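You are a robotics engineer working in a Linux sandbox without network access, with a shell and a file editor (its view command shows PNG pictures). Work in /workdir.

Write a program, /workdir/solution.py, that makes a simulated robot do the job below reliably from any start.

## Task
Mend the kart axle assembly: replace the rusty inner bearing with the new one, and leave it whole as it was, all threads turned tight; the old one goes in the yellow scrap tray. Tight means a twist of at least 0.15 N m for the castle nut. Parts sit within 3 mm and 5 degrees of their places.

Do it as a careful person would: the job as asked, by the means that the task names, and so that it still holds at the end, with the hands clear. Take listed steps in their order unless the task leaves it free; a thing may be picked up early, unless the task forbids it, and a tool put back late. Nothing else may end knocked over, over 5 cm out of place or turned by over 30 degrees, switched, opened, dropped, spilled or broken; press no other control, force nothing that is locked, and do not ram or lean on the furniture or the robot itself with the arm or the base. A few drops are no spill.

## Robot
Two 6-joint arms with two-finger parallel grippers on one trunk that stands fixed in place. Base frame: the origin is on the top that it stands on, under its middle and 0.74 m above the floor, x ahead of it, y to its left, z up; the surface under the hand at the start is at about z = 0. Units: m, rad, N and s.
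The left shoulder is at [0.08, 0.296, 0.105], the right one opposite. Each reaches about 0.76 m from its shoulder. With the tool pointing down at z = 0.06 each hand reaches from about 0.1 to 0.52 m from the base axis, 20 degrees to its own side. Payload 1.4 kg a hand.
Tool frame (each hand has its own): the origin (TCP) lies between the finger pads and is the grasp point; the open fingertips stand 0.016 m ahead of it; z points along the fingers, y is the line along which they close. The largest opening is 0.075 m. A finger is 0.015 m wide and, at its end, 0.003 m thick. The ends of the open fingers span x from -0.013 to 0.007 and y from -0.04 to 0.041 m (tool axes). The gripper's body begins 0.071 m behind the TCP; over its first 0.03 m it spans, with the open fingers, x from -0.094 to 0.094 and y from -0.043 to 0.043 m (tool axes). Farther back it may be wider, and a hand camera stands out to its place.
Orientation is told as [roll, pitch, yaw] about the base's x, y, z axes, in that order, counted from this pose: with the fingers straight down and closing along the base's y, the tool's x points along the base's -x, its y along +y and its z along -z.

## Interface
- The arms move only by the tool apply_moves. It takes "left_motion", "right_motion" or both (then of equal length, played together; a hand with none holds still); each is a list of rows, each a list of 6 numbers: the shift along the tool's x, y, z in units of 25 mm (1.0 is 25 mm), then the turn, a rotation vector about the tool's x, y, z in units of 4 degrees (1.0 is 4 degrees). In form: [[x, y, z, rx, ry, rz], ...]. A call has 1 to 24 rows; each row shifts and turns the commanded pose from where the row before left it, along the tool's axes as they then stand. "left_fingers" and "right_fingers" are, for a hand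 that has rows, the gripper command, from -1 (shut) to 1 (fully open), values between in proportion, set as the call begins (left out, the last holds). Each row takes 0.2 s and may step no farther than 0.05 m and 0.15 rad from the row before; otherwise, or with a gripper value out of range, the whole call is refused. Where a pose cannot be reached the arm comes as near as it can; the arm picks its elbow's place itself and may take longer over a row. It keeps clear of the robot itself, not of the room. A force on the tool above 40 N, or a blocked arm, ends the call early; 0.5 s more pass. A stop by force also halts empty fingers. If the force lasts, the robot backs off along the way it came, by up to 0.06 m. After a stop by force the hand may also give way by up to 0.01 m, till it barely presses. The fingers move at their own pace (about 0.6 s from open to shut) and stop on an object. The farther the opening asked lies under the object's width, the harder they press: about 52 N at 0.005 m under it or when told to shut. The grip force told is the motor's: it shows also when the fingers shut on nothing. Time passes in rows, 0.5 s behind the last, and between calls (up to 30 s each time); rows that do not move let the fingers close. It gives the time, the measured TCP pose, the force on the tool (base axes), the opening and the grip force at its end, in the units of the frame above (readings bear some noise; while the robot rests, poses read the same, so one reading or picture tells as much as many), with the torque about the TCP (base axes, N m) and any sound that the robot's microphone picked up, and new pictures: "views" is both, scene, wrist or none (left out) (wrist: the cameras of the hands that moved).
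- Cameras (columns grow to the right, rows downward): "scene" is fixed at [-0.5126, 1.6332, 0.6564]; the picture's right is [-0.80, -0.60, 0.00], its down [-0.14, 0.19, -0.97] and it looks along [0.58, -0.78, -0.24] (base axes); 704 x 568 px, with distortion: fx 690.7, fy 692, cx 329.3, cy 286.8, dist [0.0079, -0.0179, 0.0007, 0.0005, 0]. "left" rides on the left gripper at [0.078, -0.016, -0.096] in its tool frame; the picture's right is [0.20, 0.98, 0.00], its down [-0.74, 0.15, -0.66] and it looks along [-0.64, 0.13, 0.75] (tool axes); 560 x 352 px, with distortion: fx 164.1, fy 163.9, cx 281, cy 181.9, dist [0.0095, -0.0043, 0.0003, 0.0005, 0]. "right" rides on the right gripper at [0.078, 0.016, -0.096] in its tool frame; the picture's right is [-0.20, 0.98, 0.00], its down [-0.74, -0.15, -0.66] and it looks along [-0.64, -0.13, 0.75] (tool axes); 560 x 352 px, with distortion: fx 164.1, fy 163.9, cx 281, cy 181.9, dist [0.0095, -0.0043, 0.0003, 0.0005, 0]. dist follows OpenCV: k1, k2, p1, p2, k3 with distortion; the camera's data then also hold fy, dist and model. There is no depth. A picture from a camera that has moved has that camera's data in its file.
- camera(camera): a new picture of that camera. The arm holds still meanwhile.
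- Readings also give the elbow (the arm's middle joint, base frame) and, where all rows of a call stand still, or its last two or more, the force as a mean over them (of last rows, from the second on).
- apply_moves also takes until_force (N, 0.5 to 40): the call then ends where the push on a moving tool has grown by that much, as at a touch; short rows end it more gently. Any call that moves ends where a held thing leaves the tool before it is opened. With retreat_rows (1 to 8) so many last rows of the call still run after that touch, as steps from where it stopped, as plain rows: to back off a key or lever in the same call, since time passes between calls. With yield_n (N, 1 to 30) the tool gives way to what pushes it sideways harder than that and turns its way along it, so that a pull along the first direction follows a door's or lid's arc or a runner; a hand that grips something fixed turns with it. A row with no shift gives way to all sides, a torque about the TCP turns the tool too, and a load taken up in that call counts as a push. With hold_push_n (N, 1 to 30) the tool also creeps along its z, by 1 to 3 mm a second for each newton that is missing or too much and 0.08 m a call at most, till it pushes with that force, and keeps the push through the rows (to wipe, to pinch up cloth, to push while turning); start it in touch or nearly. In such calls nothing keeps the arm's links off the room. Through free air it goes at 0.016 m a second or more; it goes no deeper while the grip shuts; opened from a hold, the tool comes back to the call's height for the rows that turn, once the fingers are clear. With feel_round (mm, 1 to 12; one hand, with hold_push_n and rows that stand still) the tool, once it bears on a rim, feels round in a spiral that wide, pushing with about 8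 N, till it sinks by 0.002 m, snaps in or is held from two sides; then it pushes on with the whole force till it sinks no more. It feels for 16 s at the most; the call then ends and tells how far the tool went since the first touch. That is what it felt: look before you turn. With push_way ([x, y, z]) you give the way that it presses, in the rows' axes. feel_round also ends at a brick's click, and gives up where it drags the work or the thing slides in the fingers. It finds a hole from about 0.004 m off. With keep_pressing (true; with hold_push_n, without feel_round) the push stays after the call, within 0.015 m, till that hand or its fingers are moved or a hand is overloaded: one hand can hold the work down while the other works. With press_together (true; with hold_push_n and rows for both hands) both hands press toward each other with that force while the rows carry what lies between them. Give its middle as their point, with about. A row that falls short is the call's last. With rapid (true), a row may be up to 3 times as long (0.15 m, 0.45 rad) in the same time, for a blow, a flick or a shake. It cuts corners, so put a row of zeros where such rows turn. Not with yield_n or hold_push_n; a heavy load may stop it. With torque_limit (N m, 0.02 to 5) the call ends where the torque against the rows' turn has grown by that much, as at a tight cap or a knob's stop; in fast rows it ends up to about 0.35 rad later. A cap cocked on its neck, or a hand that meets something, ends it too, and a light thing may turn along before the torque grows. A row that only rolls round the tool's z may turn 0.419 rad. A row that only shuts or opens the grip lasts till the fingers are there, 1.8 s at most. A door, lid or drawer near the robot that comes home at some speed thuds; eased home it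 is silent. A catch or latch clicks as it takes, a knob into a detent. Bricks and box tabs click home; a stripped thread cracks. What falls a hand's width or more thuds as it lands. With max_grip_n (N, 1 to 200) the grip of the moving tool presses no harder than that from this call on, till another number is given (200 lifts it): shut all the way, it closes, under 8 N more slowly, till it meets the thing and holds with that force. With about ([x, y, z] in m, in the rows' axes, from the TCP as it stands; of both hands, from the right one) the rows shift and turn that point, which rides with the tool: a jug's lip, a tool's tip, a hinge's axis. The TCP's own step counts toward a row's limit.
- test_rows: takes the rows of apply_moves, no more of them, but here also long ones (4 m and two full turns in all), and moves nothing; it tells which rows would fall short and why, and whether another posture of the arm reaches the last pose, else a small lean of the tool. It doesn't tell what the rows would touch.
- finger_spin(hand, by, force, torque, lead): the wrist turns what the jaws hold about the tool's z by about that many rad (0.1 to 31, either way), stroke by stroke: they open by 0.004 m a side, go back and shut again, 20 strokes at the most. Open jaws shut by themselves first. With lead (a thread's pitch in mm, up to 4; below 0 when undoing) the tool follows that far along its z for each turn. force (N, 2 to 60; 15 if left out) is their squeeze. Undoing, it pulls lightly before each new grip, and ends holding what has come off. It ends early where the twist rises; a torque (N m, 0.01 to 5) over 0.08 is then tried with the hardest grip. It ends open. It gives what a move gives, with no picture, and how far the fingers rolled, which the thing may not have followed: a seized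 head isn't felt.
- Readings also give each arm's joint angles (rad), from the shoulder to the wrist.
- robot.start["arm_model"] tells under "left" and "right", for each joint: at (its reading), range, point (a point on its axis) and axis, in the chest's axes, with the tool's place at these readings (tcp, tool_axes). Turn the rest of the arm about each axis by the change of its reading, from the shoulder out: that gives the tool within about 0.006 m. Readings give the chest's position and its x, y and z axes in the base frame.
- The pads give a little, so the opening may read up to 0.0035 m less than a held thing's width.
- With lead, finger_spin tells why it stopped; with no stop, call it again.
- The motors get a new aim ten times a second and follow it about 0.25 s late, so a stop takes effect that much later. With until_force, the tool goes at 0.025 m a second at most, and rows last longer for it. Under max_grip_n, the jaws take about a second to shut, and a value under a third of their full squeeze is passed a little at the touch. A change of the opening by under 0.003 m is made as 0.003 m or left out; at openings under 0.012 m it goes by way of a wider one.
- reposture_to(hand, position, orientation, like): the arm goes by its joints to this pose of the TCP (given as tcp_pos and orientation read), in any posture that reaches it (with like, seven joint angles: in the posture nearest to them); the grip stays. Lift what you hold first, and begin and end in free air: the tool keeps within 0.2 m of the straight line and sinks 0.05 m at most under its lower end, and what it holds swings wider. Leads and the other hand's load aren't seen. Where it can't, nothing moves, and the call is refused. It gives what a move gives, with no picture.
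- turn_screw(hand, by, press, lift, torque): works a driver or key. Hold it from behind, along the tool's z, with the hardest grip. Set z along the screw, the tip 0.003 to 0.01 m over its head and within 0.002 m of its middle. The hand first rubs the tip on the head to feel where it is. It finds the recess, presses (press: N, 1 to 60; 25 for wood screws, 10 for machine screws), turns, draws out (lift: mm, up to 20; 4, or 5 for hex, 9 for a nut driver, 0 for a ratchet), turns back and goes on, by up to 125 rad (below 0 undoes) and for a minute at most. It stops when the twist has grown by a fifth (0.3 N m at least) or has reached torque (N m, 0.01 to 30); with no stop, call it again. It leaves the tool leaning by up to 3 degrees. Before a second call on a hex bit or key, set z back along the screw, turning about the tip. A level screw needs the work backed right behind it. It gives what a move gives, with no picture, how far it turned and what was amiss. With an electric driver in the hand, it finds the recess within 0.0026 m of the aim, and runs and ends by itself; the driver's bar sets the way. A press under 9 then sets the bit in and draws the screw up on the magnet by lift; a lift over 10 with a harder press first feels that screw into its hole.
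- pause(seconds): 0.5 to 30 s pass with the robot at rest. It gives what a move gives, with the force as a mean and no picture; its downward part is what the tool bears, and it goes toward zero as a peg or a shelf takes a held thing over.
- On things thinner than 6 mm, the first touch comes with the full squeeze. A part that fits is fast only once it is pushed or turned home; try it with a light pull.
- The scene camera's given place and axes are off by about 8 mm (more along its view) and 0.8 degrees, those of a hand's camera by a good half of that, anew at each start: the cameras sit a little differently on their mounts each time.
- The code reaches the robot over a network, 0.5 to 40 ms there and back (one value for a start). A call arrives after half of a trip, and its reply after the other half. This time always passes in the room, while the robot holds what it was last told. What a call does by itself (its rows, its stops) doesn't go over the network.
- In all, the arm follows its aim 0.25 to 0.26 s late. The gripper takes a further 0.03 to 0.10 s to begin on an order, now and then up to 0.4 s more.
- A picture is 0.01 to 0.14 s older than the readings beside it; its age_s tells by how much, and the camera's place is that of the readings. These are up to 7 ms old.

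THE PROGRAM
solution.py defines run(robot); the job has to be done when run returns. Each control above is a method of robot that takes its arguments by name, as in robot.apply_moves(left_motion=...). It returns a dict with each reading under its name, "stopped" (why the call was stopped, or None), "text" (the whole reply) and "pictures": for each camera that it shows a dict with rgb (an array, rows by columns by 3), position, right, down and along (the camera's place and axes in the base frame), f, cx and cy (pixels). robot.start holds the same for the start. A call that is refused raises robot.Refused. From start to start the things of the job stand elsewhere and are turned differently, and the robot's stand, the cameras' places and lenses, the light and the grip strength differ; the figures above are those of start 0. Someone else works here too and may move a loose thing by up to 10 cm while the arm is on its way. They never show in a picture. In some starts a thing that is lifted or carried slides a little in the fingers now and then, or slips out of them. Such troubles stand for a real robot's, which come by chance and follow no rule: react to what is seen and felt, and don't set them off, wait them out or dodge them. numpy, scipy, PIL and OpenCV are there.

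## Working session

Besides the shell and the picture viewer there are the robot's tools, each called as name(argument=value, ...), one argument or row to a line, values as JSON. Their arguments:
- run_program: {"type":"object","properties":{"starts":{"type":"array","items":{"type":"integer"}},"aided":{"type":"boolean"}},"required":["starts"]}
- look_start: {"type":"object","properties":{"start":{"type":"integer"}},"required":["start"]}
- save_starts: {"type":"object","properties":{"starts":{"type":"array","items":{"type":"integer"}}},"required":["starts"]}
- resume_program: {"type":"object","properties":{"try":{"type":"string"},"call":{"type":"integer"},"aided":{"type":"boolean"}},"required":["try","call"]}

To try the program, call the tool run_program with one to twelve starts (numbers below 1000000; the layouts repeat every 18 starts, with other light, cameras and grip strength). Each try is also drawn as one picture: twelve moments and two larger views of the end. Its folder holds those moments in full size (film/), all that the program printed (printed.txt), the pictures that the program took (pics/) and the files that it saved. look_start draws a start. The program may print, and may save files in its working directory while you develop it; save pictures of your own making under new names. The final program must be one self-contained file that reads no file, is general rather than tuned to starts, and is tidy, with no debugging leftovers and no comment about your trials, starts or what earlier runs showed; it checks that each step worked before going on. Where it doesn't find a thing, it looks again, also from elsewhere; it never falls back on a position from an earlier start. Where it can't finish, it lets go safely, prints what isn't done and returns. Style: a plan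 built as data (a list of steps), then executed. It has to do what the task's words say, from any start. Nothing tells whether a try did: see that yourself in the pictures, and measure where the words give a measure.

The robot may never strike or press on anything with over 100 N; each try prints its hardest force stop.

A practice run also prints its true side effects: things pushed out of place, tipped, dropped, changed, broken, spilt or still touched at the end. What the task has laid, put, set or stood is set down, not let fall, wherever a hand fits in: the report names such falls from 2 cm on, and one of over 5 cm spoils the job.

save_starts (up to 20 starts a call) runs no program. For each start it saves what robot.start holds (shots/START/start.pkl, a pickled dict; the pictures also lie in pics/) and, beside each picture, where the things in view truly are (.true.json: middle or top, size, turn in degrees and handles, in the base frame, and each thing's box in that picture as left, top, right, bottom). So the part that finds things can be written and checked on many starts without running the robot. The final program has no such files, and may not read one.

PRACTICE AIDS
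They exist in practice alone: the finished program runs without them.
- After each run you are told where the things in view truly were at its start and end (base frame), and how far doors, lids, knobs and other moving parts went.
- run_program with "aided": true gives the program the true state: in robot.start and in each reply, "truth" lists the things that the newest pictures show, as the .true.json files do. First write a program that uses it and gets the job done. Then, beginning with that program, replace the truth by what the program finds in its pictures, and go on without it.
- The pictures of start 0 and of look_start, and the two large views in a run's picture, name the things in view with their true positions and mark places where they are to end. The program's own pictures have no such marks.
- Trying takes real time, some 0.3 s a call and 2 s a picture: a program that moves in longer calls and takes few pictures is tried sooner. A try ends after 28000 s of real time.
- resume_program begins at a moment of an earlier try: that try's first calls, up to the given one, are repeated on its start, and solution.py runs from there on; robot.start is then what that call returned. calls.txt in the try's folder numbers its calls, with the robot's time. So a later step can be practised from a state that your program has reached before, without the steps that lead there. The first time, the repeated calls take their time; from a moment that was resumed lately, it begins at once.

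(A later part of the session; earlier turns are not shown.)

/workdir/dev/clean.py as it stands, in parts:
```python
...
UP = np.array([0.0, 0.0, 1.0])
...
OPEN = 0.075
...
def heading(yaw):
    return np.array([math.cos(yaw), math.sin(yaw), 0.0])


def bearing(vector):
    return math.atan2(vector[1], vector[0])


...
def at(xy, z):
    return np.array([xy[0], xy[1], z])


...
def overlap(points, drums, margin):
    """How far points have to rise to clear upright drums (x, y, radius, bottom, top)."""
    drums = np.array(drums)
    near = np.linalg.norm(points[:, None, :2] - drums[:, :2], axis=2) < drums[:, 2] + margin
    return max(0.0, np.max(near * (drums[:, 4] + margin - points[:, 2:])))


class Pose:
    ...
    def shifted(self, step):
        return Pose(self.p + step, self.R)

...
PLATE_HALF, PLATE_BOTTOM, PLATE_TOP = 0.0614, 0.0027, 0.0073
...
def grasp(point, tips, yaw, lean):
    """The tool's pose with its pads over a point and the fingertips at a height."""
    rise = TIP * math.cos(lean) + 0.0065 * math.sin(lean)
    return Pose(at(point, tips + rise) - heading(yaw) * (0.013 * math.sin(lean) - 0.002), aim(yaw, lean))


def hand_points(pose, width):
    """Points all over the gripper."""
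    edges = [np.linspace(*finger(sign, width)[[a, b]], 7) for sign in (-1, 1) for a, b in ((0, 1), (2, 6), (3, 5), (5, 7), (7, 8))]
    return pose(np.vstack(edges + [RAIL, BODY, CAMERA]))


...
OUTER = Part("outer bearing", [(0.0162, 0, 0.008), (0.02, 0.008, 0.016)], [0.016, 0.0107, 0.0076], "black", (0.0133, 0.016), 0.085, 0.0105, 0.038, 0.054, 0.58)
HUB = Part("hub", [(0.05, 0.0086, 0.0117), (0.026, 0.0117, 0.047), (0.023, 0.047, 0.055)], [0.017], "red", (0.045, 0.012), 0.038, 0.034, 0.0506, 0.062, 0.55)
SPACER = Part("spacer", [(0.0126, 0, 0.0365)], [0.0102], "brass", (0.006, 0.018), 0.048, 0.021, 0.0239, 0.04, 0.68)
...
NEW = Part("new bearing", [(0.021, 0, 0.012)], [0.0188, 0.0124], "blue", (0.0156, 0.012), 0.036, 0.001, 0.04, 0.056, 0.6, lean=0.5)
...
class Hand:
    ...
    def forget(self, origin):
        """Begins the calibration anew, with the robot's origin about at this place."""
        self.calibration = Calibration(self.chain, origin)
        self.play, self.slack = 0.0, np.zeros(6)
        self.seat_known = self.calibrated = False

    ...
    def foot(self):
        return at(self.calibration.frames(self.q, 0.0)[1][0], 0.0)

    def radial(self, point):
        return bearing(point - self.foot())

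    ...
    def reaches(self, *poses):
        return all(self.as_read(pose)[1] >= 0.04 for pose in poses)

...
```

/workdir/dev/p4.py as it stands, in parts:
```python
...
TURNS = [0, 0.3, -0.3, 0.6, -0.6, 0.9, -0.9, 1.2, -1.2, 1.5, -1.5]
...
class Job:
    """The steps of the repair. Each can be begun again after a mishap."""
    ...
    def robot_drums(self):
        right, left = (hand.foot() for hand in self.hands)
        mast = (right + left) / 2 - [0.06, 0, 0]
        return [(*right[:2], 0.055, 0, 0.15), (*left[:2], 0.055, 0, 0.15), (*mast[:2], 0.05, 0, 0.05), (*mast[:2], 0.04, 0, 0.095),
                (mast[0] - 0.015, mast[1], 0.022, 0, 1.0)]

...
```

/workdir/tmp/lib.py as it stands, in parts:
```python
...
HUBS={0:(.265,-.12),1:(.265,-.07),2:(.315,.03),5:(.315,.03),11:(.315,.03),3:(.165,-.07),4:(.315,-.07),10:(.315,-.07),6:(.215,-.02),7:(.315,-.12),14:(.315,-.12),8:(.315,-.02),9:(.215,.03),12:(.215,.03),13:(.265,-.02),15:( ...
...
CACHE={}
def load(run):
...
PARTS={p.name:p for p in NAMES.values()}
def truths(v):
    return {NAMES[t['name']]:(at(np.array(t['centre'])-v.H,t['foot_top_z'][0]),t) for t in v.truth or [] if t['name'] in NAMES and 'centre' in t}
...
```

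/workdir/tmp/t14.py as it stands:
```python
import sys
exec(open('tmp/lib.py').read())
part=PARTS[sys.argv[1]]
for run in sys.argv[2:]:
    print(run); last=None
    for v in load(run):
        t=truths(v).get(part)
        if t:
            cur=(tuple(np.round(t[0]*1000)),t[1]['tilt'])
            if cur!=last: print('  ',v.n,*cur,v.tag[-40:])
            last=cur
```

run_program(
  starts=[102,104,107,111],
  aided=true,
)

```text
start 102: the program ran to its end; ended at 2402 s after 1469 calls; force stops 0; side effects: none; picture: runs/037_start102/film.png
truly, at the start (base frame, m): new bearing middle [0.349, 0.128, 0.006], turned -52.0 degrees; kart hub middle [0.215, 0.03, 0.066], turned -90.0 degrees; dust cap middle [0.215, 0.03, 0.11], turned -90.0 degrees; yellow scrap tray top [0.32, 0.25, 0.004], turned -90.0 degrees; yellow scrap tray middle [0.32, 0.25, 0.014], turned -90.0 degrees; carton leaflet middle [0.44, -0.471, 0.133], turned 0.0 degrees; kart axle leaflet middle [0.535, 0.13, 0.133], turned -82.0 degrees; motor leaflet middle [0.54, 0.491, 0.133], turned 180.0 degrees; new spark plug middle [0.238, 0.665, 0.049], turned 180.0 degrees; reed block middle [0.172, 0.665, 0.027], turned 180.0 degrees; parts block middle [0.16, 0.665, 0.013], turned 180.0 degrees
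truly, at the end (base frame, m): kart hub middle [0.215, 0.03, 0.066], turned -92.0 degrees; dust cap middle [0.215, 0.03, 0.11], turned -90.0 degrees; rusty inner bearing middle [0.323, 0.25, 0.01], turned -43.0 degrees; yellow scrap tray top [0.32, 0.25, 0.004], turned -90.0 degrees; yellow scrap tray middle [0.32, 0.25, 0.014], turned -90.0 degrees; carton leaflet middle [0.44, -0.471, 0.133], turned 0.0 degrees; kart axle leaflet middle [0.535, 0.13, 0.133], turned -82.0 degrees; motor leaflet middle [0.54, 0.491, 0.133], turned 180.0 degrees
[1466s #1068] press dust cap: Mishap('the dust cap did not stay on the axle')
[1639s #1160] press dust cap: Lost('the dust cap is lost or out of reach')
[1974s #1289] press dust cap: Lost('the dust cap is lost or out of reach')
[2190s #1372] press dust cap: Lost('the dust cap is lost or out of reach')
[2279s #1404] press dust cap: Lost('the dust cap is lost or out of reach')
[2392s #1442] press dust cap: Lost('the dust cap is lost or out of reach')
Stopped: the dust cap is lost or out of reach. Not done: press on the dust cap; take the hands clear
end 2402s calls 1444 cpu 421 [('l', True), ('r', True)]

start 104: the program ran to its end; ended at 1949 s after 1201 calls; force stops 0; side effects: none; picture: runs/037_start104/film.png
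truly, at the start (base frame, m): new bearing middle [0.353, -0.287, 0.006], turned 77.0 degrees; kart hub middle [0.315, -0.12, 0.066], turned -90.0 degrees; dust cap middle [0.315, -0.12, 0.11], turned -90.0 degrees; yellow scrap tray top [0.42, 0.1, 0.004], turned -90.0 degrees; yellow scrap tray middle [0.42, 0.1, 0.014], turned -90.0 degrees; motor leaflet middle [0.64, 0.341, 0.133], turned 180.0 degrees; new spark plug middle [0.338, 0.515, 0.049], turned 180.0 degrees; kart axle leaflet middle [0.626, -0.046, 0.133], turned -98.0 degrees; reed block middle [0.272, 0.515, 0.027], turned 180.0 degrees; parts block middle [0.26, 0.515, 0.013], turned 180.0 degrees; carton leaflet middle [0.54, -0.621, 0.133], turned 0.0 degrees; filter dish middle [0.35, 0.615, 0.006], turned 180.0 degrees
truly, at the end (base frame, m): kart hub middle [0.315, -0.121, 0.066], turned -90.0 degrees; dust cap middle [0.315, -0.121, 0.11], turned -90.0 degrees; rusty inner bearing middle [0.425, 0.103, 0.01], turned -77.0 degrees; yellow scrap tray top [0.42, 0.1, 0.004], turned -90.0 degrees; new spark plug middle [0.338, 0.515, 0.049], turned 180.0 degrees; reed block middle [0.272, 0.515, 0.027], turned 180.0 degrees; parts block middle [0.26, 0.515, 0.013], turned 180.0 degrees; yellow scrap tray middle [0.42, 0.1, 0.014], turned -90.0 degrees; filter cover middle [0.17, 0.605, 0.005], turned 180.0 degrees
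[1402s #979] press dust cap: Mishap('the dust cap did not stay on the axle')
[1469s #1016] press dust cap: Lost('the dust cap is lost or out of reach')
[1641s #1076] press dust cap: Lost('the dust cap is lost or out of reach')
Stopped: the dust cap is lost or out of reach. Not done: press on the dust cap; take the hands clear
end 1949s calls 1183 cpu 325 [('r', True), ('l', True)]

start 107: the program ran to its end; ended at 759 s after 565 calls; force stops 0; side effects: none; picture: runs/037_start107/film.png
truly, at the start (base frame, m): new bearing middle [0.417, -0.163, 0.006], turned -120.0 degrees; kart hub middle [0.315, 0.08, 0.066], turned -90.0 degrees; dust cap middle [0.315, 0.08, 0.11], turned -90.0 degrees; yellow scrap tray top [0.42, 0.3, 0.004], turned -90.0 degrees; yellow scrap tray middle [0.42, 0.3, 0.014], turned -90.0 degrees; carton leaflet middle [0.54, -0.421, 0.133], turned 0.0 degrees; kart axle leaflet middle [0.635, 0.062, 0.133], turned -84.0 degrees; motor leaflet middle [0.64, 0.541, 0.133], turned 180.0 degrees; label feeder middle [0.23, -0.604, 0.038], turned 0.0 degrees; small returns carton left top flap middle [0.43, -0.645, 0.01], turned to 0.0 degrees (shut 90.0, open 0.0); small returns carton front top flap middle [0.465, -0.641, 0.004], turned to 0.0 degrees (shut 90.0, open 0.0); new spark plug middle [0.338, 0.715, 0.049], turned 180.0 degrees; reed block middle [0.272, 0.715, 0.027], turned 180.0 degrees; small returns carton left wall middle [0.43, -0.73, 0.01], turned to 2.0 degrees (shut 90.0, open 0.0)
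truly, at the end (base frame, m): new bearing middle [0.315, 0.08, 0.042], turned -78.0 degrees; bearing spacer tube middle [0.351, 0.075, 0.02], turned -5.0 degrees; kart hub middle [0.134, 0.001, 0.028], turned -126.0 degrees; flanged outer bearing middle [0.256, -0.04, 0.008], turned -109.0 degrees; axle collar middle [0.316, 0.241, 0.005], turned -62.0 degrees; castle nut middle [0.256, 0.201, 0.008], turned -118.0 degrees; dust cap middle [0.196, 0.079, 0.025], turned -108.0 degrees; rusty inner bearing middle [0.425, 0.302, 0.01], turned -48.0 degrees; yellow scrap tray top [0.42, 0.3, 0.004], turned -90.0 degrees; yellow scrap tray middle [0.42, 0.3, 0.014], turned -90.0 degrees; carton leaflet middle [0.54, -0.421, 0.133], turned 0.0 degrees; label feeder middle [0.23, -0.604, 0.038], turned 0.0 degrees
truly, parts that move: small returns carton left top flap turns from 90 (shut) to 0 (open) degrees: 0 at the start, 0 to 0 on the way, 0 at the end; small returns carton front top flap turns from 90 (shut) to 0 (open) degrees: 0 at the start, 0 to 0 on the way, 0 at the end; small returns carton left wall turns from 90 (shut) to 0 (open) degrees: 2 at the start, 2 to 2 on the way, 2 at the end
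[638s #446] mount spacer: Lost('the spacer is lost or out of reach')
[723s #524] mount spacer: Lost('the spacer is lost or out of reach')
[730s #529] mount spacer: Lost('the spacer is lost or out of reach')
[736s #534] mount spacer: Lost('the spacer is lost or out of reach')
[742s #539] mount spacer: Lost('the spacer is lost or out of reach')
[748s #544] mount spacer: Lost('the spacer is lost or out of reach')
Stopped: the spacer is lost or out of reach. Not done: fit the spacer; fit the hub; turn the hub as it was; fit the outer bearing; fit the collar; screw the castle nut tight; press on the dust cap; take the hands clear
end 758s calls 547 cpu 63 [('l', True), ('r', True)]

start 111: the program ran to its end; ended at 1619 s after 1138 calls; force stops 0; side effects: none; picture: runs/037_start111/film.png
truly, at the start (base frame, m): new bearing middle [0.105, 0.057, 0.006], turned 74.0 degrees; kart hub middle [0.165, -0.07, 0.066], turned -90.0 degrees; dust cap middle [0.165, -0.07, 0.11], turned -90.0 degrees; yellow scrap tray top [0.27, 0.15, 0.004], turned -90.0 degrees; motor leaflet middle [0.49, 0.392, 0.133], turned 180.0 degrees; yellow scrap tray middle [0.27, 0.15, 0.014], turned -90.0 degrees; carton leaflet middle [0.39, -0.571, 0.133], turned 0.0 degrees; kart axle leaflet middle [0.512, -0.008, 0.133], turned -108.0 degrees; new spark plug middle [0.188, 0.565, 0.049], turned 180.0 degrees; reed block middle [0.122, 0.565, 0.027], turned 180.0 degrees; parts block middle [0.11, 0.565, 0.013], turned 180.0 degrees; filter dish middle [0.2, 0.665, 0.006], turned 180.0 degrees
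truly, at the end (base frame, m): kart hub middle [0.164, -0.07, 0.066], turned -90.0 degrees; dust cap middle [0.164, -0.07, 0.11], turned -89.0 degrees; rusty inner bearing middle [0.272, 0.152, 0.01], turned -92.0 degrees; yellow scrap tray top [0.27, 0.15, 0.004], turned -90.0 degrees; yellow scrap tray middle [0.27, 0.15, 0.014], turned -90.0 degrees; motor leaflet middle [0.49, 0.392, 0.133], turned 180.0 degrees; carton leaflet middle [0.39, -0.571, 0.133], turned 0.0 degrees; new spark plug middle [0.188, 0.565, 0.049], turned 180.0 degrees; reed block middle [0.122, 0.565, 0.027], turned 180.0 degrees; parts block middle [0.11, 0.565, 0.013], turned 180.0 degrees; small carburetor middle [0.035, 0.565, 0.064], turned 180.0 degrees
[473s #322] mount new bearing: Lost('the new bearing is lost or out of reach')
[539s #365] mount new bearing: Mishap('the new bearing does not go on')
end 1619s calls 1119 cpu 113 [('r', True), ('l', True)]
```

```bash
cd /workdir; awk '/===== mount spacer/,0' runs/037_start107/trace.txt | grep -E "^#|stopped|heard| w 0" | cut -c1-220 | head -90; python3 tmp/t14.py spacer 037_start107 | tail -8
```

```text
# ===== mount spacer
# > pick_up spacer lr
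# >> lift spacer lr
#   = is_allowed P[98.8 60.  98.2][-24.7  17.1] P[98.8 60.  38.2][-24.7  17.1] -> True
#   = choose_grip spacer [100.4  59.2   0. ] lr -> (left,-0.4319,0.2987)
#   find spacer view 424 hint [100.4  59.2   0. ] -> [101.1  60.2   0. ] 0.92
# >>> close_on spacer [100.4  59.2   0. ] -0.4319 0.2987
#   = lower P[98.8 60.  38.2][-24.7  17.1] -> -0.0005
#   = lift spacer lr -> True
445 l 636.7 at [ 48.3  26.7 162.1] [-33.1  15.5] lag [ 52.   26.7 -28.8] [0.6 0.9 9. ] F [0.3, 0.5, -2.8] Tz 0.01 w 0.0 rows 12 stopped in row 7 (left hand): the held thing left the tool; the commanded pose is now the me
# !!!! mount spacer Lost('the spacer is lost or out of reach')
# > recover the spacer is lost or out of reach
# >> locate spacer
#   find spacer view 448 hint [49.9 25.6  0. ] -> [31.8 -1.   0. ] 0.59side66
# > pick_up spacer lr
# >> lift spacer lr
#   = choose_grip spacer [31.8 -1.   0. ] lr -> None
#   = lift spacer lr -> False
# >> lift spacer lr
#   = choose_grip spacer [31.8 -1.   0. ] lr -> None
#   = lift spacer lr -> False
# >> lift castle nut lr
#   = is_allowed P[ -1.5 120.7  79.2][-22.   17.2] P[ -1.5 120.7  19.2][-22.   17.2] -> True
#   = choose_grip castle nut [  0.2 120.    0. ] lr -> (left,-0.3832,0.3002)
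#   find castle nut view 450 hint [  0.2 120.    0. ] -> [  0.8 120.5   0. ] 0.78
# >>> close_on castle nut [  0.2 120.    0. ] -0.3832 0.3002
#   = lower P[ -1.5 120.7  10.2][-22.   17.2] -> 0.0092
#   = lift castle nut lr -> True
# >> park 
#   = is_allowed P[-61.6 120.8  77.9][-28.3  17. ] P[-61.6 120.8  17.9][-28.3  17. ] -> True
#   = free_spot  -> ([-60. 120.   0.],-0.4941)
# >>> set_down [-60. 120.   0.] -0.4941
#   = lower P[-61.6 120.8   7.9][-28.3  17. ] -> 0.0115
#   find castle nut view 474 hint [-60.1 120.    0. ] -> [-58.6 119.1   0. ] 0.73
# >> lift spacer lr
#   = choose_grip spacer [31.8 -1.   0. ] lr -> None
#   = lift spacer lr -> False
# >> lift spacer lr
#   = choose_grip spacer [31.8 -1.   0. ] lr -> None
#   = lift spacer lr -> False
# >> lift outer bearing lr
#   = is_allowed P[ -41.4 -119.    87.7][-59.3  17.2] P[ -41.4 -119.    27.7][-59.3  17.2] -> True
#   = choose_grip outer bearing [ -40.5 -120.6    0. ] lr -> (left,-1.0356,0.3009)
#   find outer bearing view 476 hint [ -40.5 -120.6    0. ] -> [ -39.  -122.4    0. ] 0.69
# >>> close_on outer bearing [ -40.5 -120.6    0. ] -1.0356 0.3009
#   = lower P[ -41.4 -119.    27.7][-59.3  17.2] -> -0.0012
#   = lift outer bearing lr -> True
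# >> park 
#   = is_allowed P[ -60.7 -118.6   87. ][-61.9  17.2] P[ -60.7 -118.6   27. ][-61.9  17.2] -> True
#   = free_spot  -> ([ -60. -120.    0.],-1.081)
# >>> set_down [ -60. -120.    0.] -1.081
#   = lower P[ -60.7 -118.6   17. ][-61.9  17.2] -> 0.0098
#   find outer bearing view 496 hint [ -60.1 -121.3    0. ] -> [ -57.9 -120.3    0. ] 0.69
# >> lift spacer lr
#   = choose_grip spacer [31.8 -1.   0. ] lr -> None
#   = lift spacer lr -> False
# >> lift spacer lr
#   = choose_grip spacer [31.8 -1.   0. ] lr -> None
#   = lift spacer lr -> False
# >> lift collar lr
#   = is_allowed P[-100.4  -58.6   78.2][-63.2  17.4] P[-100.4  -58.6   18.2][-63.2  17.4] -> True
#   = choose_grip collar [-99.5 -60.3   0. ] lr -> (left,-1.1033,0.3044)
#   find collar view 498 hint [-99.5 -60.3   0. ] -> [-99.3 -61.    0. ] 0.83
# >>> close_on collar [-99.5 -60.3   0. ] -1.1033 0.3044
#   = lower P[-100.4  -58.6   10.2][-63.2  17.4] -> 0.0095
#   = lift collar lr -> True
# >> park 
#   = is_allowed P[ -1.3 160.3  78. ][-13.3  17.5] P[ -1.3 160.3  18. ][-13.3  17.5] -> True
#   = free_spot  -> ([  0. 160.   0.],-0.2324)
# >>> set_down [  0. 160.   0.] -0.2324
#   = lower P[ -1.3 160.3   8. ][-13.3  17.5] -> 0.0118
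#   find collar view 524 hint [  0.4 160.3   0. ] -> [  1.1 160.3   0. ] 0.84
# !! pick_up spacer lr Lost('the spacer is lost or out of reach')
# !!!! mount spacer Lost('the spacer is lost or out of reach')
# > recover the spacer is lost or out of reach
# >> locate spacer
#   stand share 1.0
#   find spacer view 529 hint [31.8 -1.   0. ] -> [36.7 -3.   0. ] 0.66side72
# > pick_up spacer lr
# >> lift spacer lr
#   = choose_grip spacer [36.7 -3.   0. ] lr -> None
#   = lift spacer lr -> False
# >> lift spacer lr
#   = choose_grip spacer [36.7 -3.   0. ] lr -> None
#   = lift spacer lr -> False
# !! pick_up spacer lr Lost('the spacer is lost or out of reach')
# !!!! mount spacer Lost('the spacer is lost or out of reach')
# > recover the spacer is lost or out of reach
# >> locate spacer
#   stand share 1.0
037_start107
   213 (np.float64(0.0), np.float64(0.0), np.float64(48.0)) 0 park/set_down [ -40. -120.    0.] -1.
   268 (np.float64(102.0), np.float64(61.0), np.float64(0.0)) 0 park/set_down [100.  60.   0.] -0.431
   448 (np.float64(36.0), np.float64(-5.0), np.float64(4.0)) 90 r the spacer is lost or ou/locate spacer
```

```bash
cd /workdir && for s in 102 104; do awk '/===== press/,0' runs/037_start$s/trace.txt | grep -E "^#   find.*-> \[|!!!!|feels" | cut -c1-200 | head -24; done; cat tmp/v.py
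```

```text
#   find dust cap view 1003 hint [118.9   1.4   0. ] -> [119.2   2.1   0. ] 0.64
#   find dust cap view 1068 hint [0. 0. 0.] -> [96.2 58.8  0. ] 0.73
# !!!! press dust cap Mishap('the dust cap did not stay on the axle')
#   find dust cap view 1104 hint [96.2 58.8  0. ] -> [ 80.5 117.5   0. ] 0.58
#   find dust cap view 1140 hint [ 80.5 117.5   0. ] -> [ 80.9 118.1   0. ] 0.6
# !!!! press dust cap Lost('the dust cap is lost or out of reach')
#   find dust cap view 1192 hint [ 80.9 118.1   0. ] -> [ 81.9 120.6   0. ] 0.63side54
#   find dust cap view 1228 hint [ 81.9 120.6   0. ] -> [ 83.7 122.1   0. ] 0.57side48
#   find dust cap view 1264 hint [ 83.7 122.1   0. ] -> [ 81.9 119.6   0. ] 0.6
# !!!! press dust cap Lost('the dust cap is lost or out of reach')
#   find dust cap view 1321 hint [ 81.9 119.6   0. ] -> [ 82.9 120.8   0. ] 0.6side48
#   find dust cap view 1357 hint [ 82.9 120.8   0. ] -> [ 81.4 115.8   0. ] 0.66
# !!!! press dust cap Lost('the dust cap is lost or out of reach')
#   find dust cap view 1404 hint [ 81.4 115.8   0. ] -> [ 69.1 151.    0. ] 0.62side29
# !!!! press dust cap Lost('the dust cap is lost or out of reach')
#   find dust cap view 1416 hint [ 69.1 151.    0. ] -> [ 56.  130.7   0. ] 0.63
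#   find dust cap view 1442 hint [ 56.  130.7   0. ] -> [33.2 47.1  0. ] 0.63side78
# !!!! press dust cap Lost('the dust cap is lost or out of reach')
#   find dust cap view 938 hint [-119.6    0.7    0. ] -> [-119.6   -0.3    0. ] 0.7
#   find dust cap view 979 hint [0. 0. 0.] -> [-38.7 -41.4   0. ] 0.59
# !!!! press dust cap Mishap('the dust cap did not stay on the axle')
# !!!! press dust cap Lost('the dust cap is lost or out of reach')
#   find dust cap view 1039 hint [-38.7 -41.4   0. ] -> [145.2  65.8   0. ] 0.65side150
# !!!! press dust cap Lost('the dust cap is lost or out of reach')
import sys; exec(open('tmp/lib.py').read())
ims=[]
for a in sys.argv[1:]:
    run,n=a.split(':'); v=shot(run,int(n)); im=bgr(v); cv2.putText(im,a+' '+v.tag[-30:],(3,14),0,0.45,(0,255,255),1); ims.append(im)
tile(ims,2)
```

```bash
cd /workdir && cat tmp/lib.py && python3 tmp/v.py 037_start107:448 037_start107:529 037_start102:1068 037_start102:1140 037_start104:979 037_start104:1039
```

```text
import pickle
exec(open('dev/clean.py').read())
np.set_printoptions(suppress=True,linewidth=200)
HUBS={0:(.265,-.12),1:(.265,-.07),2:(.315,.03),5:(.315,.03),11:(.315,.03),3:(.165,-.07),4:(.315,-.07),10:(.315,-.07),6:(.215,-.02),7:(.315,-.12),14:(.315,-.12),8:(.315,-.02),9:(.215,.03),12:(.215,.03),13:(.265,-.02),15:(.265,.03),16:(.215,-.12),17:(.315,.08)}
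def hub_of(run): return at(HUBS[int(run.split('start')[1])%18],0)
CACHE={}
def load(run):
    if run in CACHE: return CACHE[run]
    out=[]; d=pickle.load(open(f'runs/{run}/shots.pkl','rb'))
    for s in d['shots']:
        v=View.__new__(View); v.image=s['rgb'].astype(np.float32); v.K=s['K']; v.dist=s['dist']; v.pose=v.given=Pose(s['p'],s['R'])
        v.blocked=np.unpackbits(s['blocked']).reshape(v.image.shape[:2]); v.known_slopes={}; v.rec=s
        for k in ('truth','width','tag','n','drums','lying','side'): setattr(v,k,s[k])
        v.H=hub_of(run); v.run=run; out.append(v)
    CACHE[run]=out; return out
def shot(run,n): return next(v for v in load(run) if v.n==n)
def bgr(v): return np.ascontiguousarray((255*(v.image[:,:,::-1]/255)**0.7).astype(np.uint8))
def rect(v,xy,z0,z1,w=0.03,S=6,grid=True):
    d=unit(at(xy,0)-at(v.pose.p,0)); s=np.cross(d,UP)
    U,Z=np.meshgrid(np.arange(-w*1000*S,w*1000*S)/S/1000,np.arange(z1*1000*S,z0*1000*S,-1)/S/1000)
    P=at(xy,0)+U[...,None]*s+Z[...,None]*UP
    g=v.project(P).astype(np.float32)
    im=cv2.remap(bgr(v),g[...,0],g[...,1],cv2.INTER_CUBIC)
    if grid:
        for z in np.arange(np.ceil(z0*100),z1*100):
            y=int((z1-z/100)*1000*S); cv2.putText(im,str(int(z*10)),(2,y),0,0.4,(0,255,255),1)
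            for u in np.arange(-w*1000,w*1000,5): cv2.circle(im,(int((u+w*1000)*S),y),1,(0,255,0),-1)
    return im
def plan(v,xy,z,w=0.07,S=3):
    U,V=np.meshgrid(np.arange(-w*1000*S,w*1000*S)/S/1000,np.arange(-w*1000*S,w*1000*S)/S/1000)
    g=v.project(at(xy,z)+np.dstack([-V,-U,0*U])).astype(np.float32)
    return cv2.remap(bgr(v),g[...,0],g[...,1],cv2.INTER_CUBIC)
NAMES={'dust cap':CAP,'castle nut':NUT,'axle collar':COLLAR,'flanged outer bearing':OUTER,'kart hub':HUB,'bearing spacer tube':SPACER,'rusty inner bearing':OLD,'new bearing':NEW}
PARTS={p.name:p for p in NAMES.values()}
def truths(v):
    return {NAMES[t['name']]:(at(np.array(t['centre'])-v.H,t['foot_top_z'][0]),t) for t in v.truth or [] if t['name'] in NAMES and 'centre' in t}
def overlay(v,part,pose,w=45,S=3,label=''):
    P,_=part.outline(pose.inverse()(v.pose.p)); px=v.project(pose(P)); c=np.clip(px.mean(0),0,[559,351]).astype(int)
    im=cv2.copyMakeBorder(bgr(v),w,w,w,w,0)[c[1]:c[1]+2*w,c[0]:c[0]+2*w]
    im=cv2.resize(im,None,fx=S,fy=S,interpolation=cv2.INTER_CUBIC)
    for p in px: cv2.circle(im,tuple(((p-c+w+.5)*S).astype(int)),1,(0,255,0),-1)
    cv2.putText(im,label,(3,12),0,0.42,(0,255,255),1); return im
def tile(ims,cols,out='tmp/s.png'):
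    while len(ims)%cols: ims.append(np.zeros_like(ims[0]))
    cv2.imwrite(out,np.vstack([np.hstack(ims[i:i+cols]) for i in range(0,len(ims),cols)]))
```

View /workdir/tmp/s.png

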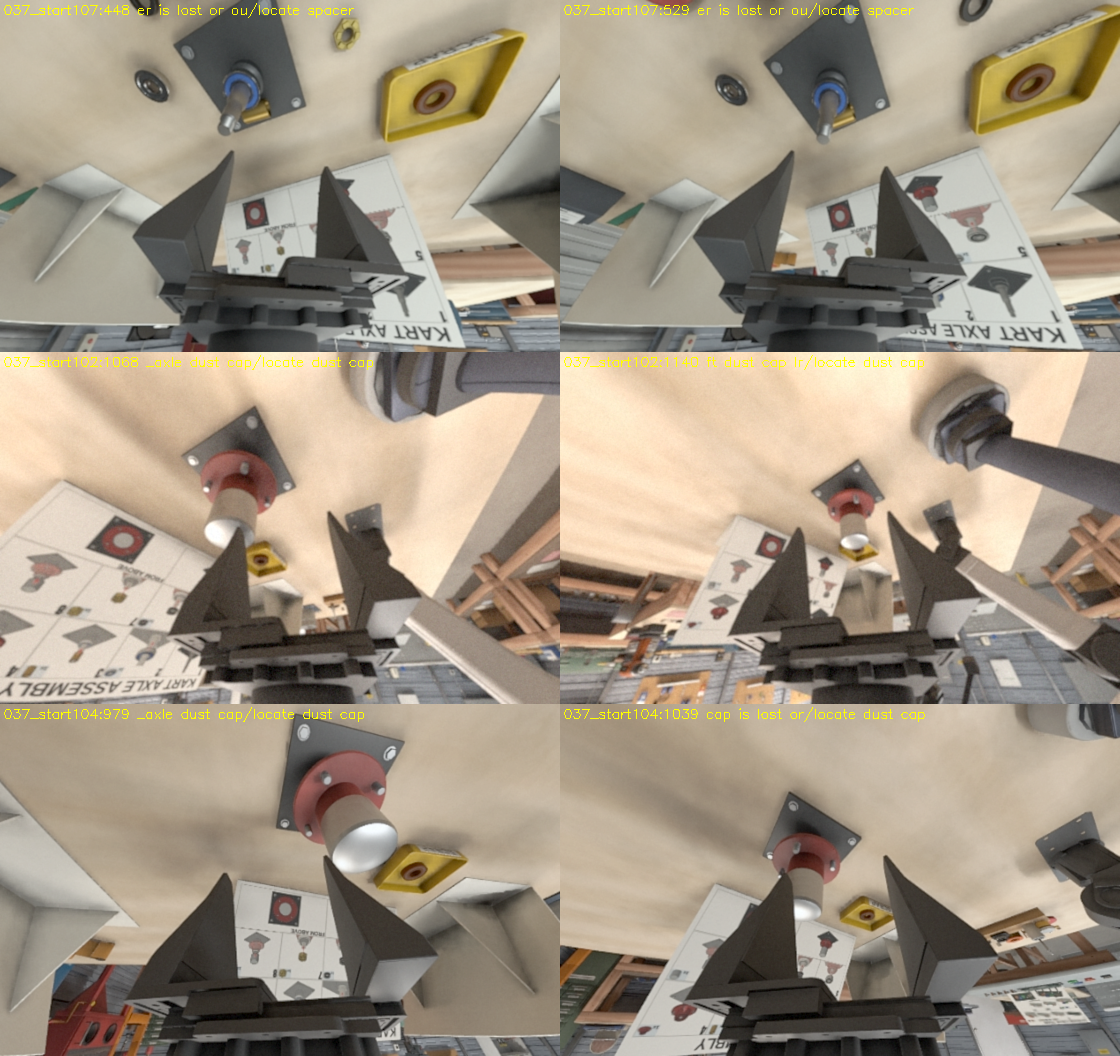

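```bash
cd /workdir && cat > tmp/slips.py <<'E'
import glob,re,os,pickle
exec(open('tmp/lib.py').read())
for r in sorted(glob.glob('runs/*')):
    if not os.path.exists(r+'/trace.txt'): continue
    L=open(r+'/trace.txt').read().split('\n'); step=None
    for i,l in enumerate(L):
        if l.startswith('# ====='): step=l[8:]
        if 'held thing left' in l:
            n=int(l.split()[0]); m=re.search(r'at (\[.*?\])',l); row=re.search(r'rows (\d+) stopped in row (\d+)',l)
            land=''
            try:
                run=r[5:]; vs=load(run); part=next(p for k,p in PARTS.items() if k in step)
                for v in vs:
                    if v.n>n and part in truths(v):
                        p,t=truths(v)[part]; land=f"{np.round(p*1000)} r={np.linalg.norm(p[:2])*1000:.0f} tilt {t.get('tilt_deg',t.get('tilt',''))}"; break
                CACHE.clear()
            except Exception as e: land=repr(e)[:30]
            print(r[5:],step,'#',n,m and m[1],row and f'{row[2]}/{row[1]}','->',land)
E
python3 tmp/slips.py; cat tmp/t14.py; cat dev/x3.py
```

```text
009_start1 None # 187 [ 12.8  11.2 142.6] None -> TypeError('list indices must b
016_start6 None # 84 [  5.3  18.5 130.3] None -> TypeError('list indices must b
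import sys
exec(open('tmp/lib.py').read())
part=PARTS[sys.argv[1]]
for run in sys.argv[2:]:
    print(run); last=None
    for v in load(run):
        t=truths(v).get(part)
        if t:
            cur=(tuple(np.round(t[0]*1000)),t[1]['tilt'])
            if cur!=last: print('  ',v.n,*cur,v.tag[-40:])
            last=cur

# forced drops: each listed (part, where) is let go once, after a lift of 30..45 mm, in the middle of the motion
import random
_rng=random.Random(); _pending=set(DROPS); _from={}
_take=Hand.take
def _take2(self,part,point):
    _take(self,part,point); self.drop=None
    key=(part.name,'axle' if np.hypot(*point[:2])<0.01 else 'table')
    if key in _pending and not (part is NUT and key[1]=='axle' and _JOB[0].bench.undone<THREAD-0.002): self.drop=(key,self.read_pose().p[2]+_rng.uniform(*LIFT.get(key,(0.03,0.045))))
Hand.take=_take2
_pr=Hand.play_rows
def _pr2(self,rows,opening=None,**o):
    if self.load and getattr(self,'drop',None) and opening is None and self.load.part not in _JOB[0].bench.mounted:
        key,z=self.drop; pose=self.command; zs=[]
        for r in rows[::-1]:
            zs.append(pose.p[2]); pose=pose*Pose(np.array(r[:3])*0.025,spin(np.radians(np.array(r[3:])*4))).inverse()
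        zs=zs[::-1]; k=next((i for i,a in enumerate(zs) if a>z),None)
        if k is not None:
            _pending.discard(key); self.drop=None; w=self.width; load=self.load
            if k: _pr(self,rows[:k],**o)
            self.call('apply_moves',**{self.side+'_motion':rows[k:k+3],self.side+'_fingers':min(1,2*(w+0.006)/OPEN-1)})
            self.call('apply_moves',**{self.side+'_motion':[[0.0]*6]*4})
            v=self.picture(); t=[t for t in v.truth or [] if t['name'].split()[-1]==load.part.name.split()[-1] or load.part.name.split()[0] in t['name']]
            print('DROP',key,f'#{_N[0]}',mm(self.load_place()),[(x['name'][:12],x['centre'],x.get('tilt')) for x in t if 'centre' in x and 'leaflet' not in x['name'] and load.part.name.split()[0] in x['name']])
            self.command=self.read_pose()
            return _pr(self,[[0.0]*6],0.0)
    return _pr(self,rows,opening,**o)
Hand.play_rows=_pr2Traceback (most recent call last):
  File "/workdir/tmp/slips.py", line 9, in <module>
    n=int(l.split()[0]); m=re.search(r'at (\[.*?\])',l); row=re.search(r'rows (\d+) stopped in row (\d+)',l)
ValueError: invalid literal for int() with base 10: '#'
```

```bash
cd /workdir && sed -i "s/if 'held thing left' in l:/if 'held thing left' in l and l[0]!='#' and step:/; s/{t.get('tilt_deg',t.get('tilt',''))}/{t['tilt']}/" tmp/slips.py && python3 tmp/slips.py
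```

```text
018_start2 mount new bearing # 398 [ 151.2 -265.9   63. ] 4/20 -> 
019_start15 mount outer bearing # 495 [ 0.9 94.4 89.9] 4/14 -> [ -7. 124.   0.] r=124 tilt 0
022_start11 set_aside hub # 373 [ -2.3   1.3 154.4] 10/16 -> [ 0.  0. 38.] r=0 tilt 0
022_start16 set_aside hub # 220 [ -1.7  -0.7 140.1] 8/16 -> [ 0.  1. 38.] r=1 tilt 0
022_start23 mount hub # 412 [ -43.7 -123.4  111.9] 4/14 -> [ -64. -148.    0.] r=161 tilt 0
025_start40 set_aside hub # 314 [ -1.8  -1.5 155.9] 11/16 -> [-1.  0. 38.] r=1 tilt 0
025_start43 scrap rusty bearing # 395 [ -3.8  -2.6 148.6] 15/17 -> [ 0.  0. 36.] r=0 tilt 0
025_start43 scrap rusty bearing # 412 [ -3.6  -1.3 116.8] 10/16 -> [ 0.  0. 36.] r=0 tilt 0
026_start49 mount hub # 502 [-85.2 136.9  86.2] 9/12 -> [-91. 130.   0.] r=159 tilt 0
026_start50 mount new bearing # 315 [  33.2 -165.7   39.3] 1/17 -> [  31. -171.    0.] r=174 tilt 0
026_start51 set_aside hub # 246 [ -0.5   1.1 148. ] 10/16 -> [ 0.  0. 38.] r=0 tilt 0
026_start53 mount spacer # 444 [-43.9  80.5 102.8] 4/12 -> [-78.  75.  -5.] r=108 tilt 90
030_start55 set_aside spacer # 249 [ -2.5  -1.9 153.7] 12/15 -> [ 0.  0. 48.] r=0 tilt 0
030_start58 mount hub # 516 [-71.   76.5 130.8] 6/15 -> [-115.   82.    0.] r=141 tilt 0
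030_start59 scrap rusty bearing # 300 [ -4.4   2.5 162.5] 17/17 -> [ 0.  0. 36.] r=0 tilt 0
035_start77 scrap rusty bearing # 297 [-3.4  2.9 98.8] 8/16 -> [ 0.  0. 36.] r=0 tilt 0
036_start92 scrap rusty bearing # 298 [ -3.5   2.3 133.6] 13/16 -> [ 0.  0. 36.] r=0 tilt 0
037_start107 mount spacer # 445 [ 48.3  26.7 162.1] 7/12 -> [36. -5.  4.] r=36 tilt 90
037_start111 mount new bearing # 321 [-55.1 123.5  43. ] 1/19 -> [-58. 122.   0.] r=135 tilt 0
```

```bash
cd /workdir && ls shots | head -30 | tr '\n' ' '; cat > tmp/r1.py <<'E'
exec(open('tmp/lib.py').read())
import types,sys
def job_for(layout):
    st=pickle.load(open(f'shots/{layout}/start.pkl','rb'))
    rb=types.SimpleNamespace(start=st); job=Job(rb); H=at(HUBS[layout],0)
    for h in job.hands: h.forget(-H)
    job.hands.sort(key=lambda h:np.linalg.norm(h.foot()))
    job.bench.tray=at((0.105,0.22),0)+np.array([[.05,.06,0],[-.05,.06,0],[-.05,-.06,0],[.05,-.06,0]])
    return job
LEANS=[0.3,0.55,0.8,1.0,0.0,-0.3,-0.6]
def free(job,hand,poses,width,drums,margin=0.005):
    return not any(overlap(hand_points(p,width),drums,margin) for p in poses) and hand.reaches(poses[0],poses[-1],poses[0].shifted(UP*0.06))
def study(job,part,p,ext):
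    drums=job.bench.drums(part,'plate')+job.robot_drums()+[(0,0,1.0,-1,-0.004)]
    tips=PLATE_TOP+0.003
    def grip():
        for hand in job.hands:
            for lean,turn in product(LEANS,TURNS):
                if free(job,hand,[grasp(p,tips,hand.radial(p)+turn,lean)],min(OPEN,2*ext+0.014),drums): return True
    def rake(fork):
        for a in np.radians([0,30,-30,50,-50,70,-70,90,-90]):
            d=heading(bearing(p)+a); way=[p+d*s for s in np.linspace(-ext-0.01,0.06,5)]
            if np.linalg.norm(way[0])<0.03: continue
            for hand in job.hands:
                yaws=[bearing(d),bearing(-d)] if fork else hand.radial(p)+np.array(TURNS)
                for lean,yaw in product(LEANS,yaws):
                    if free(job,hand,[grasp(w,tips,yaw,lean) for w in way],0.016*fork,drums): return True
    return [bool(grip()),bool(rake(False)),bool(rake(True))]
if __name__=='__main__':
  for layout in (17,3,6,7):
    job=job_for(layout)
    for part,mounted,ext,rs in ((NEW,[],0.021,(0.043,0.058)),(SPACER,[NEW],0.022,(0.035,0.055)),(OUTER,[NEW,SPACER,HUB],0.02,(0.058,))):
        job.bench.mounted=mounted
        for r in rs:
            res=np.array([study(job,part,heading(a)*r,ext) for a in np.radians(np.arange(0,360,45))])
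            print(layout,part.name,r,*[''.join('#' if x else '.' for x in c) for c in res.T],flush=True)
E
time python3 tmp/r1.py
```

```text
0 1 10 11 12 13 14 15 16 17 2 3 4 5 6 7 8 9 17 new bearing 0.043 .####### .####### ........
17 new bearing 0.058 ######## ######## ........
17 spacer 0.035 ..###### ..###### ........
17 spacer 0.055 ######## ######## ........
17 outer bearing 0.058 ....###. ........ ........
3 new bearing 0.043 ######## ######## ........
3 new bearing 0.058 ######## ######## ........
3 spacer 0.035 ######## ##.#.### ........
3 spacer 0.055 ######## ######## ........
3 outer bearing 0.058 ......## ........ ........
6 new bearing 0.043 ######## ######## ........
6 new bearing 0.058 ######## ######## ........
6 spacer 0.035 ####.### #.##.### ........
6 spacer 0.055 ######## ######## ........
6 outer bearing 0.058 .....### ........ ........
7 new bearing 0.043 .####### ..###### ........
7 new bearing 0.058 ######## ######## ........
7 spacer 0.035 ..###### ..###### ........
7 spacer 0.055 ######## ######## ........
7 outer bearing 0.058 ...##.#. ........ ........
real	1m20.446s
user	1m20.404s
sys	0m0.127s
```

```bash
cd /workdir && ls dev tmp | head -100 && cat dev/build.sh && wc -l dev/*.py
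```

```text
dev:
base.py
build.sh
clean.py
dbg.py
e1.py
e10.py
e11.py
e12.py
e2.py
e3.py
e4.py
e5.py
e6.py
e7.py
e8.py
e9.py
final_a.py
fit.py
kit.py
p1.py
p2.py
p2b.py
p2c.py
p3.py
p3_old.py
p4.py
prep.py
x1.py
x2.py
x3.py
x4.py
x5.py
x6.py

tmp:
004_start1.pkl
004_start6.pkl
b1.py
bare.py
bare2.py
c1.py
c2.py
cal1.py
cal2.py
cal3.py
cal4.py
crop.py
d1.py
d2.py
drift.py
e30.py
e31.py
e32.py
e33.py
e40.py
e41.py
e42.py
e43.py
ed.py
ends.png
ends.py
fing.py
fric.py
h1.py
h2.py
h3.py
h4.py
h5.py
h6.py
h7.py
h8.py
h9.py
held.pkl
last.png
last.py
layouts.pkl
lf.png
lf.py
lib.py
lowers.py
m.py
moved.py
ov.py
ov0.png
ov1.png
plan.py
r1.py
r2.py
reach.py
s.png
scores.pkl
sheet.py
slips.py
summ.py
t1.py
t10.py
t11.py
t12.py
t13.py
#!/bin/bash
# build.sh [final | STOP_AT]
cd /workdir
cat dev/p1.py dev/p2.py dev/p2b.py dev/p2c.py dev/p3.py dev/p4.py > dev/clean.py
if [ "$1" = final ]; then cp dev/clean.py solution.py; else (cat dev/clean.py; echo; echo "STOP_AT='$1'"; cat dev/dbg.py) > solution.py; fi
python3 -m py_compile solution.py && wc -l dev/clean.py
   106 dev/base.py
  1727 dev/clean.py
   103 dev/dbg.py
    17 dev/e1.py
    10 dev/e10.py
    26 dev/e11.py
    35 dev/e12.py
    24 dev/e2.py
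    11 dev/e3.py
    31 dev/e4.py
    37 dev/e5.py
    53 dev/e6.py
    32 dev/e7.py
    14 dev/e8.py
    47 dev/e9.py
  1727 dev/final_a.py
    34 dev/fit.py
    42 dev/kit.py
   285 dev/p1.py
   202 dev/p2.py
    92 dev/p2b.py
    87 dev/p2c.py
   288 dev/p3.py
   124 dev/p3_old.py
   773 dev/p4.py
    13 dev/prep.py
    29 dev/x1.py
    32 dev/x2.py
    28 dev/x3.py
    19 dev/x4.py
    18 dev/x5.py
     3 dev/x6.py
  6069 total
```

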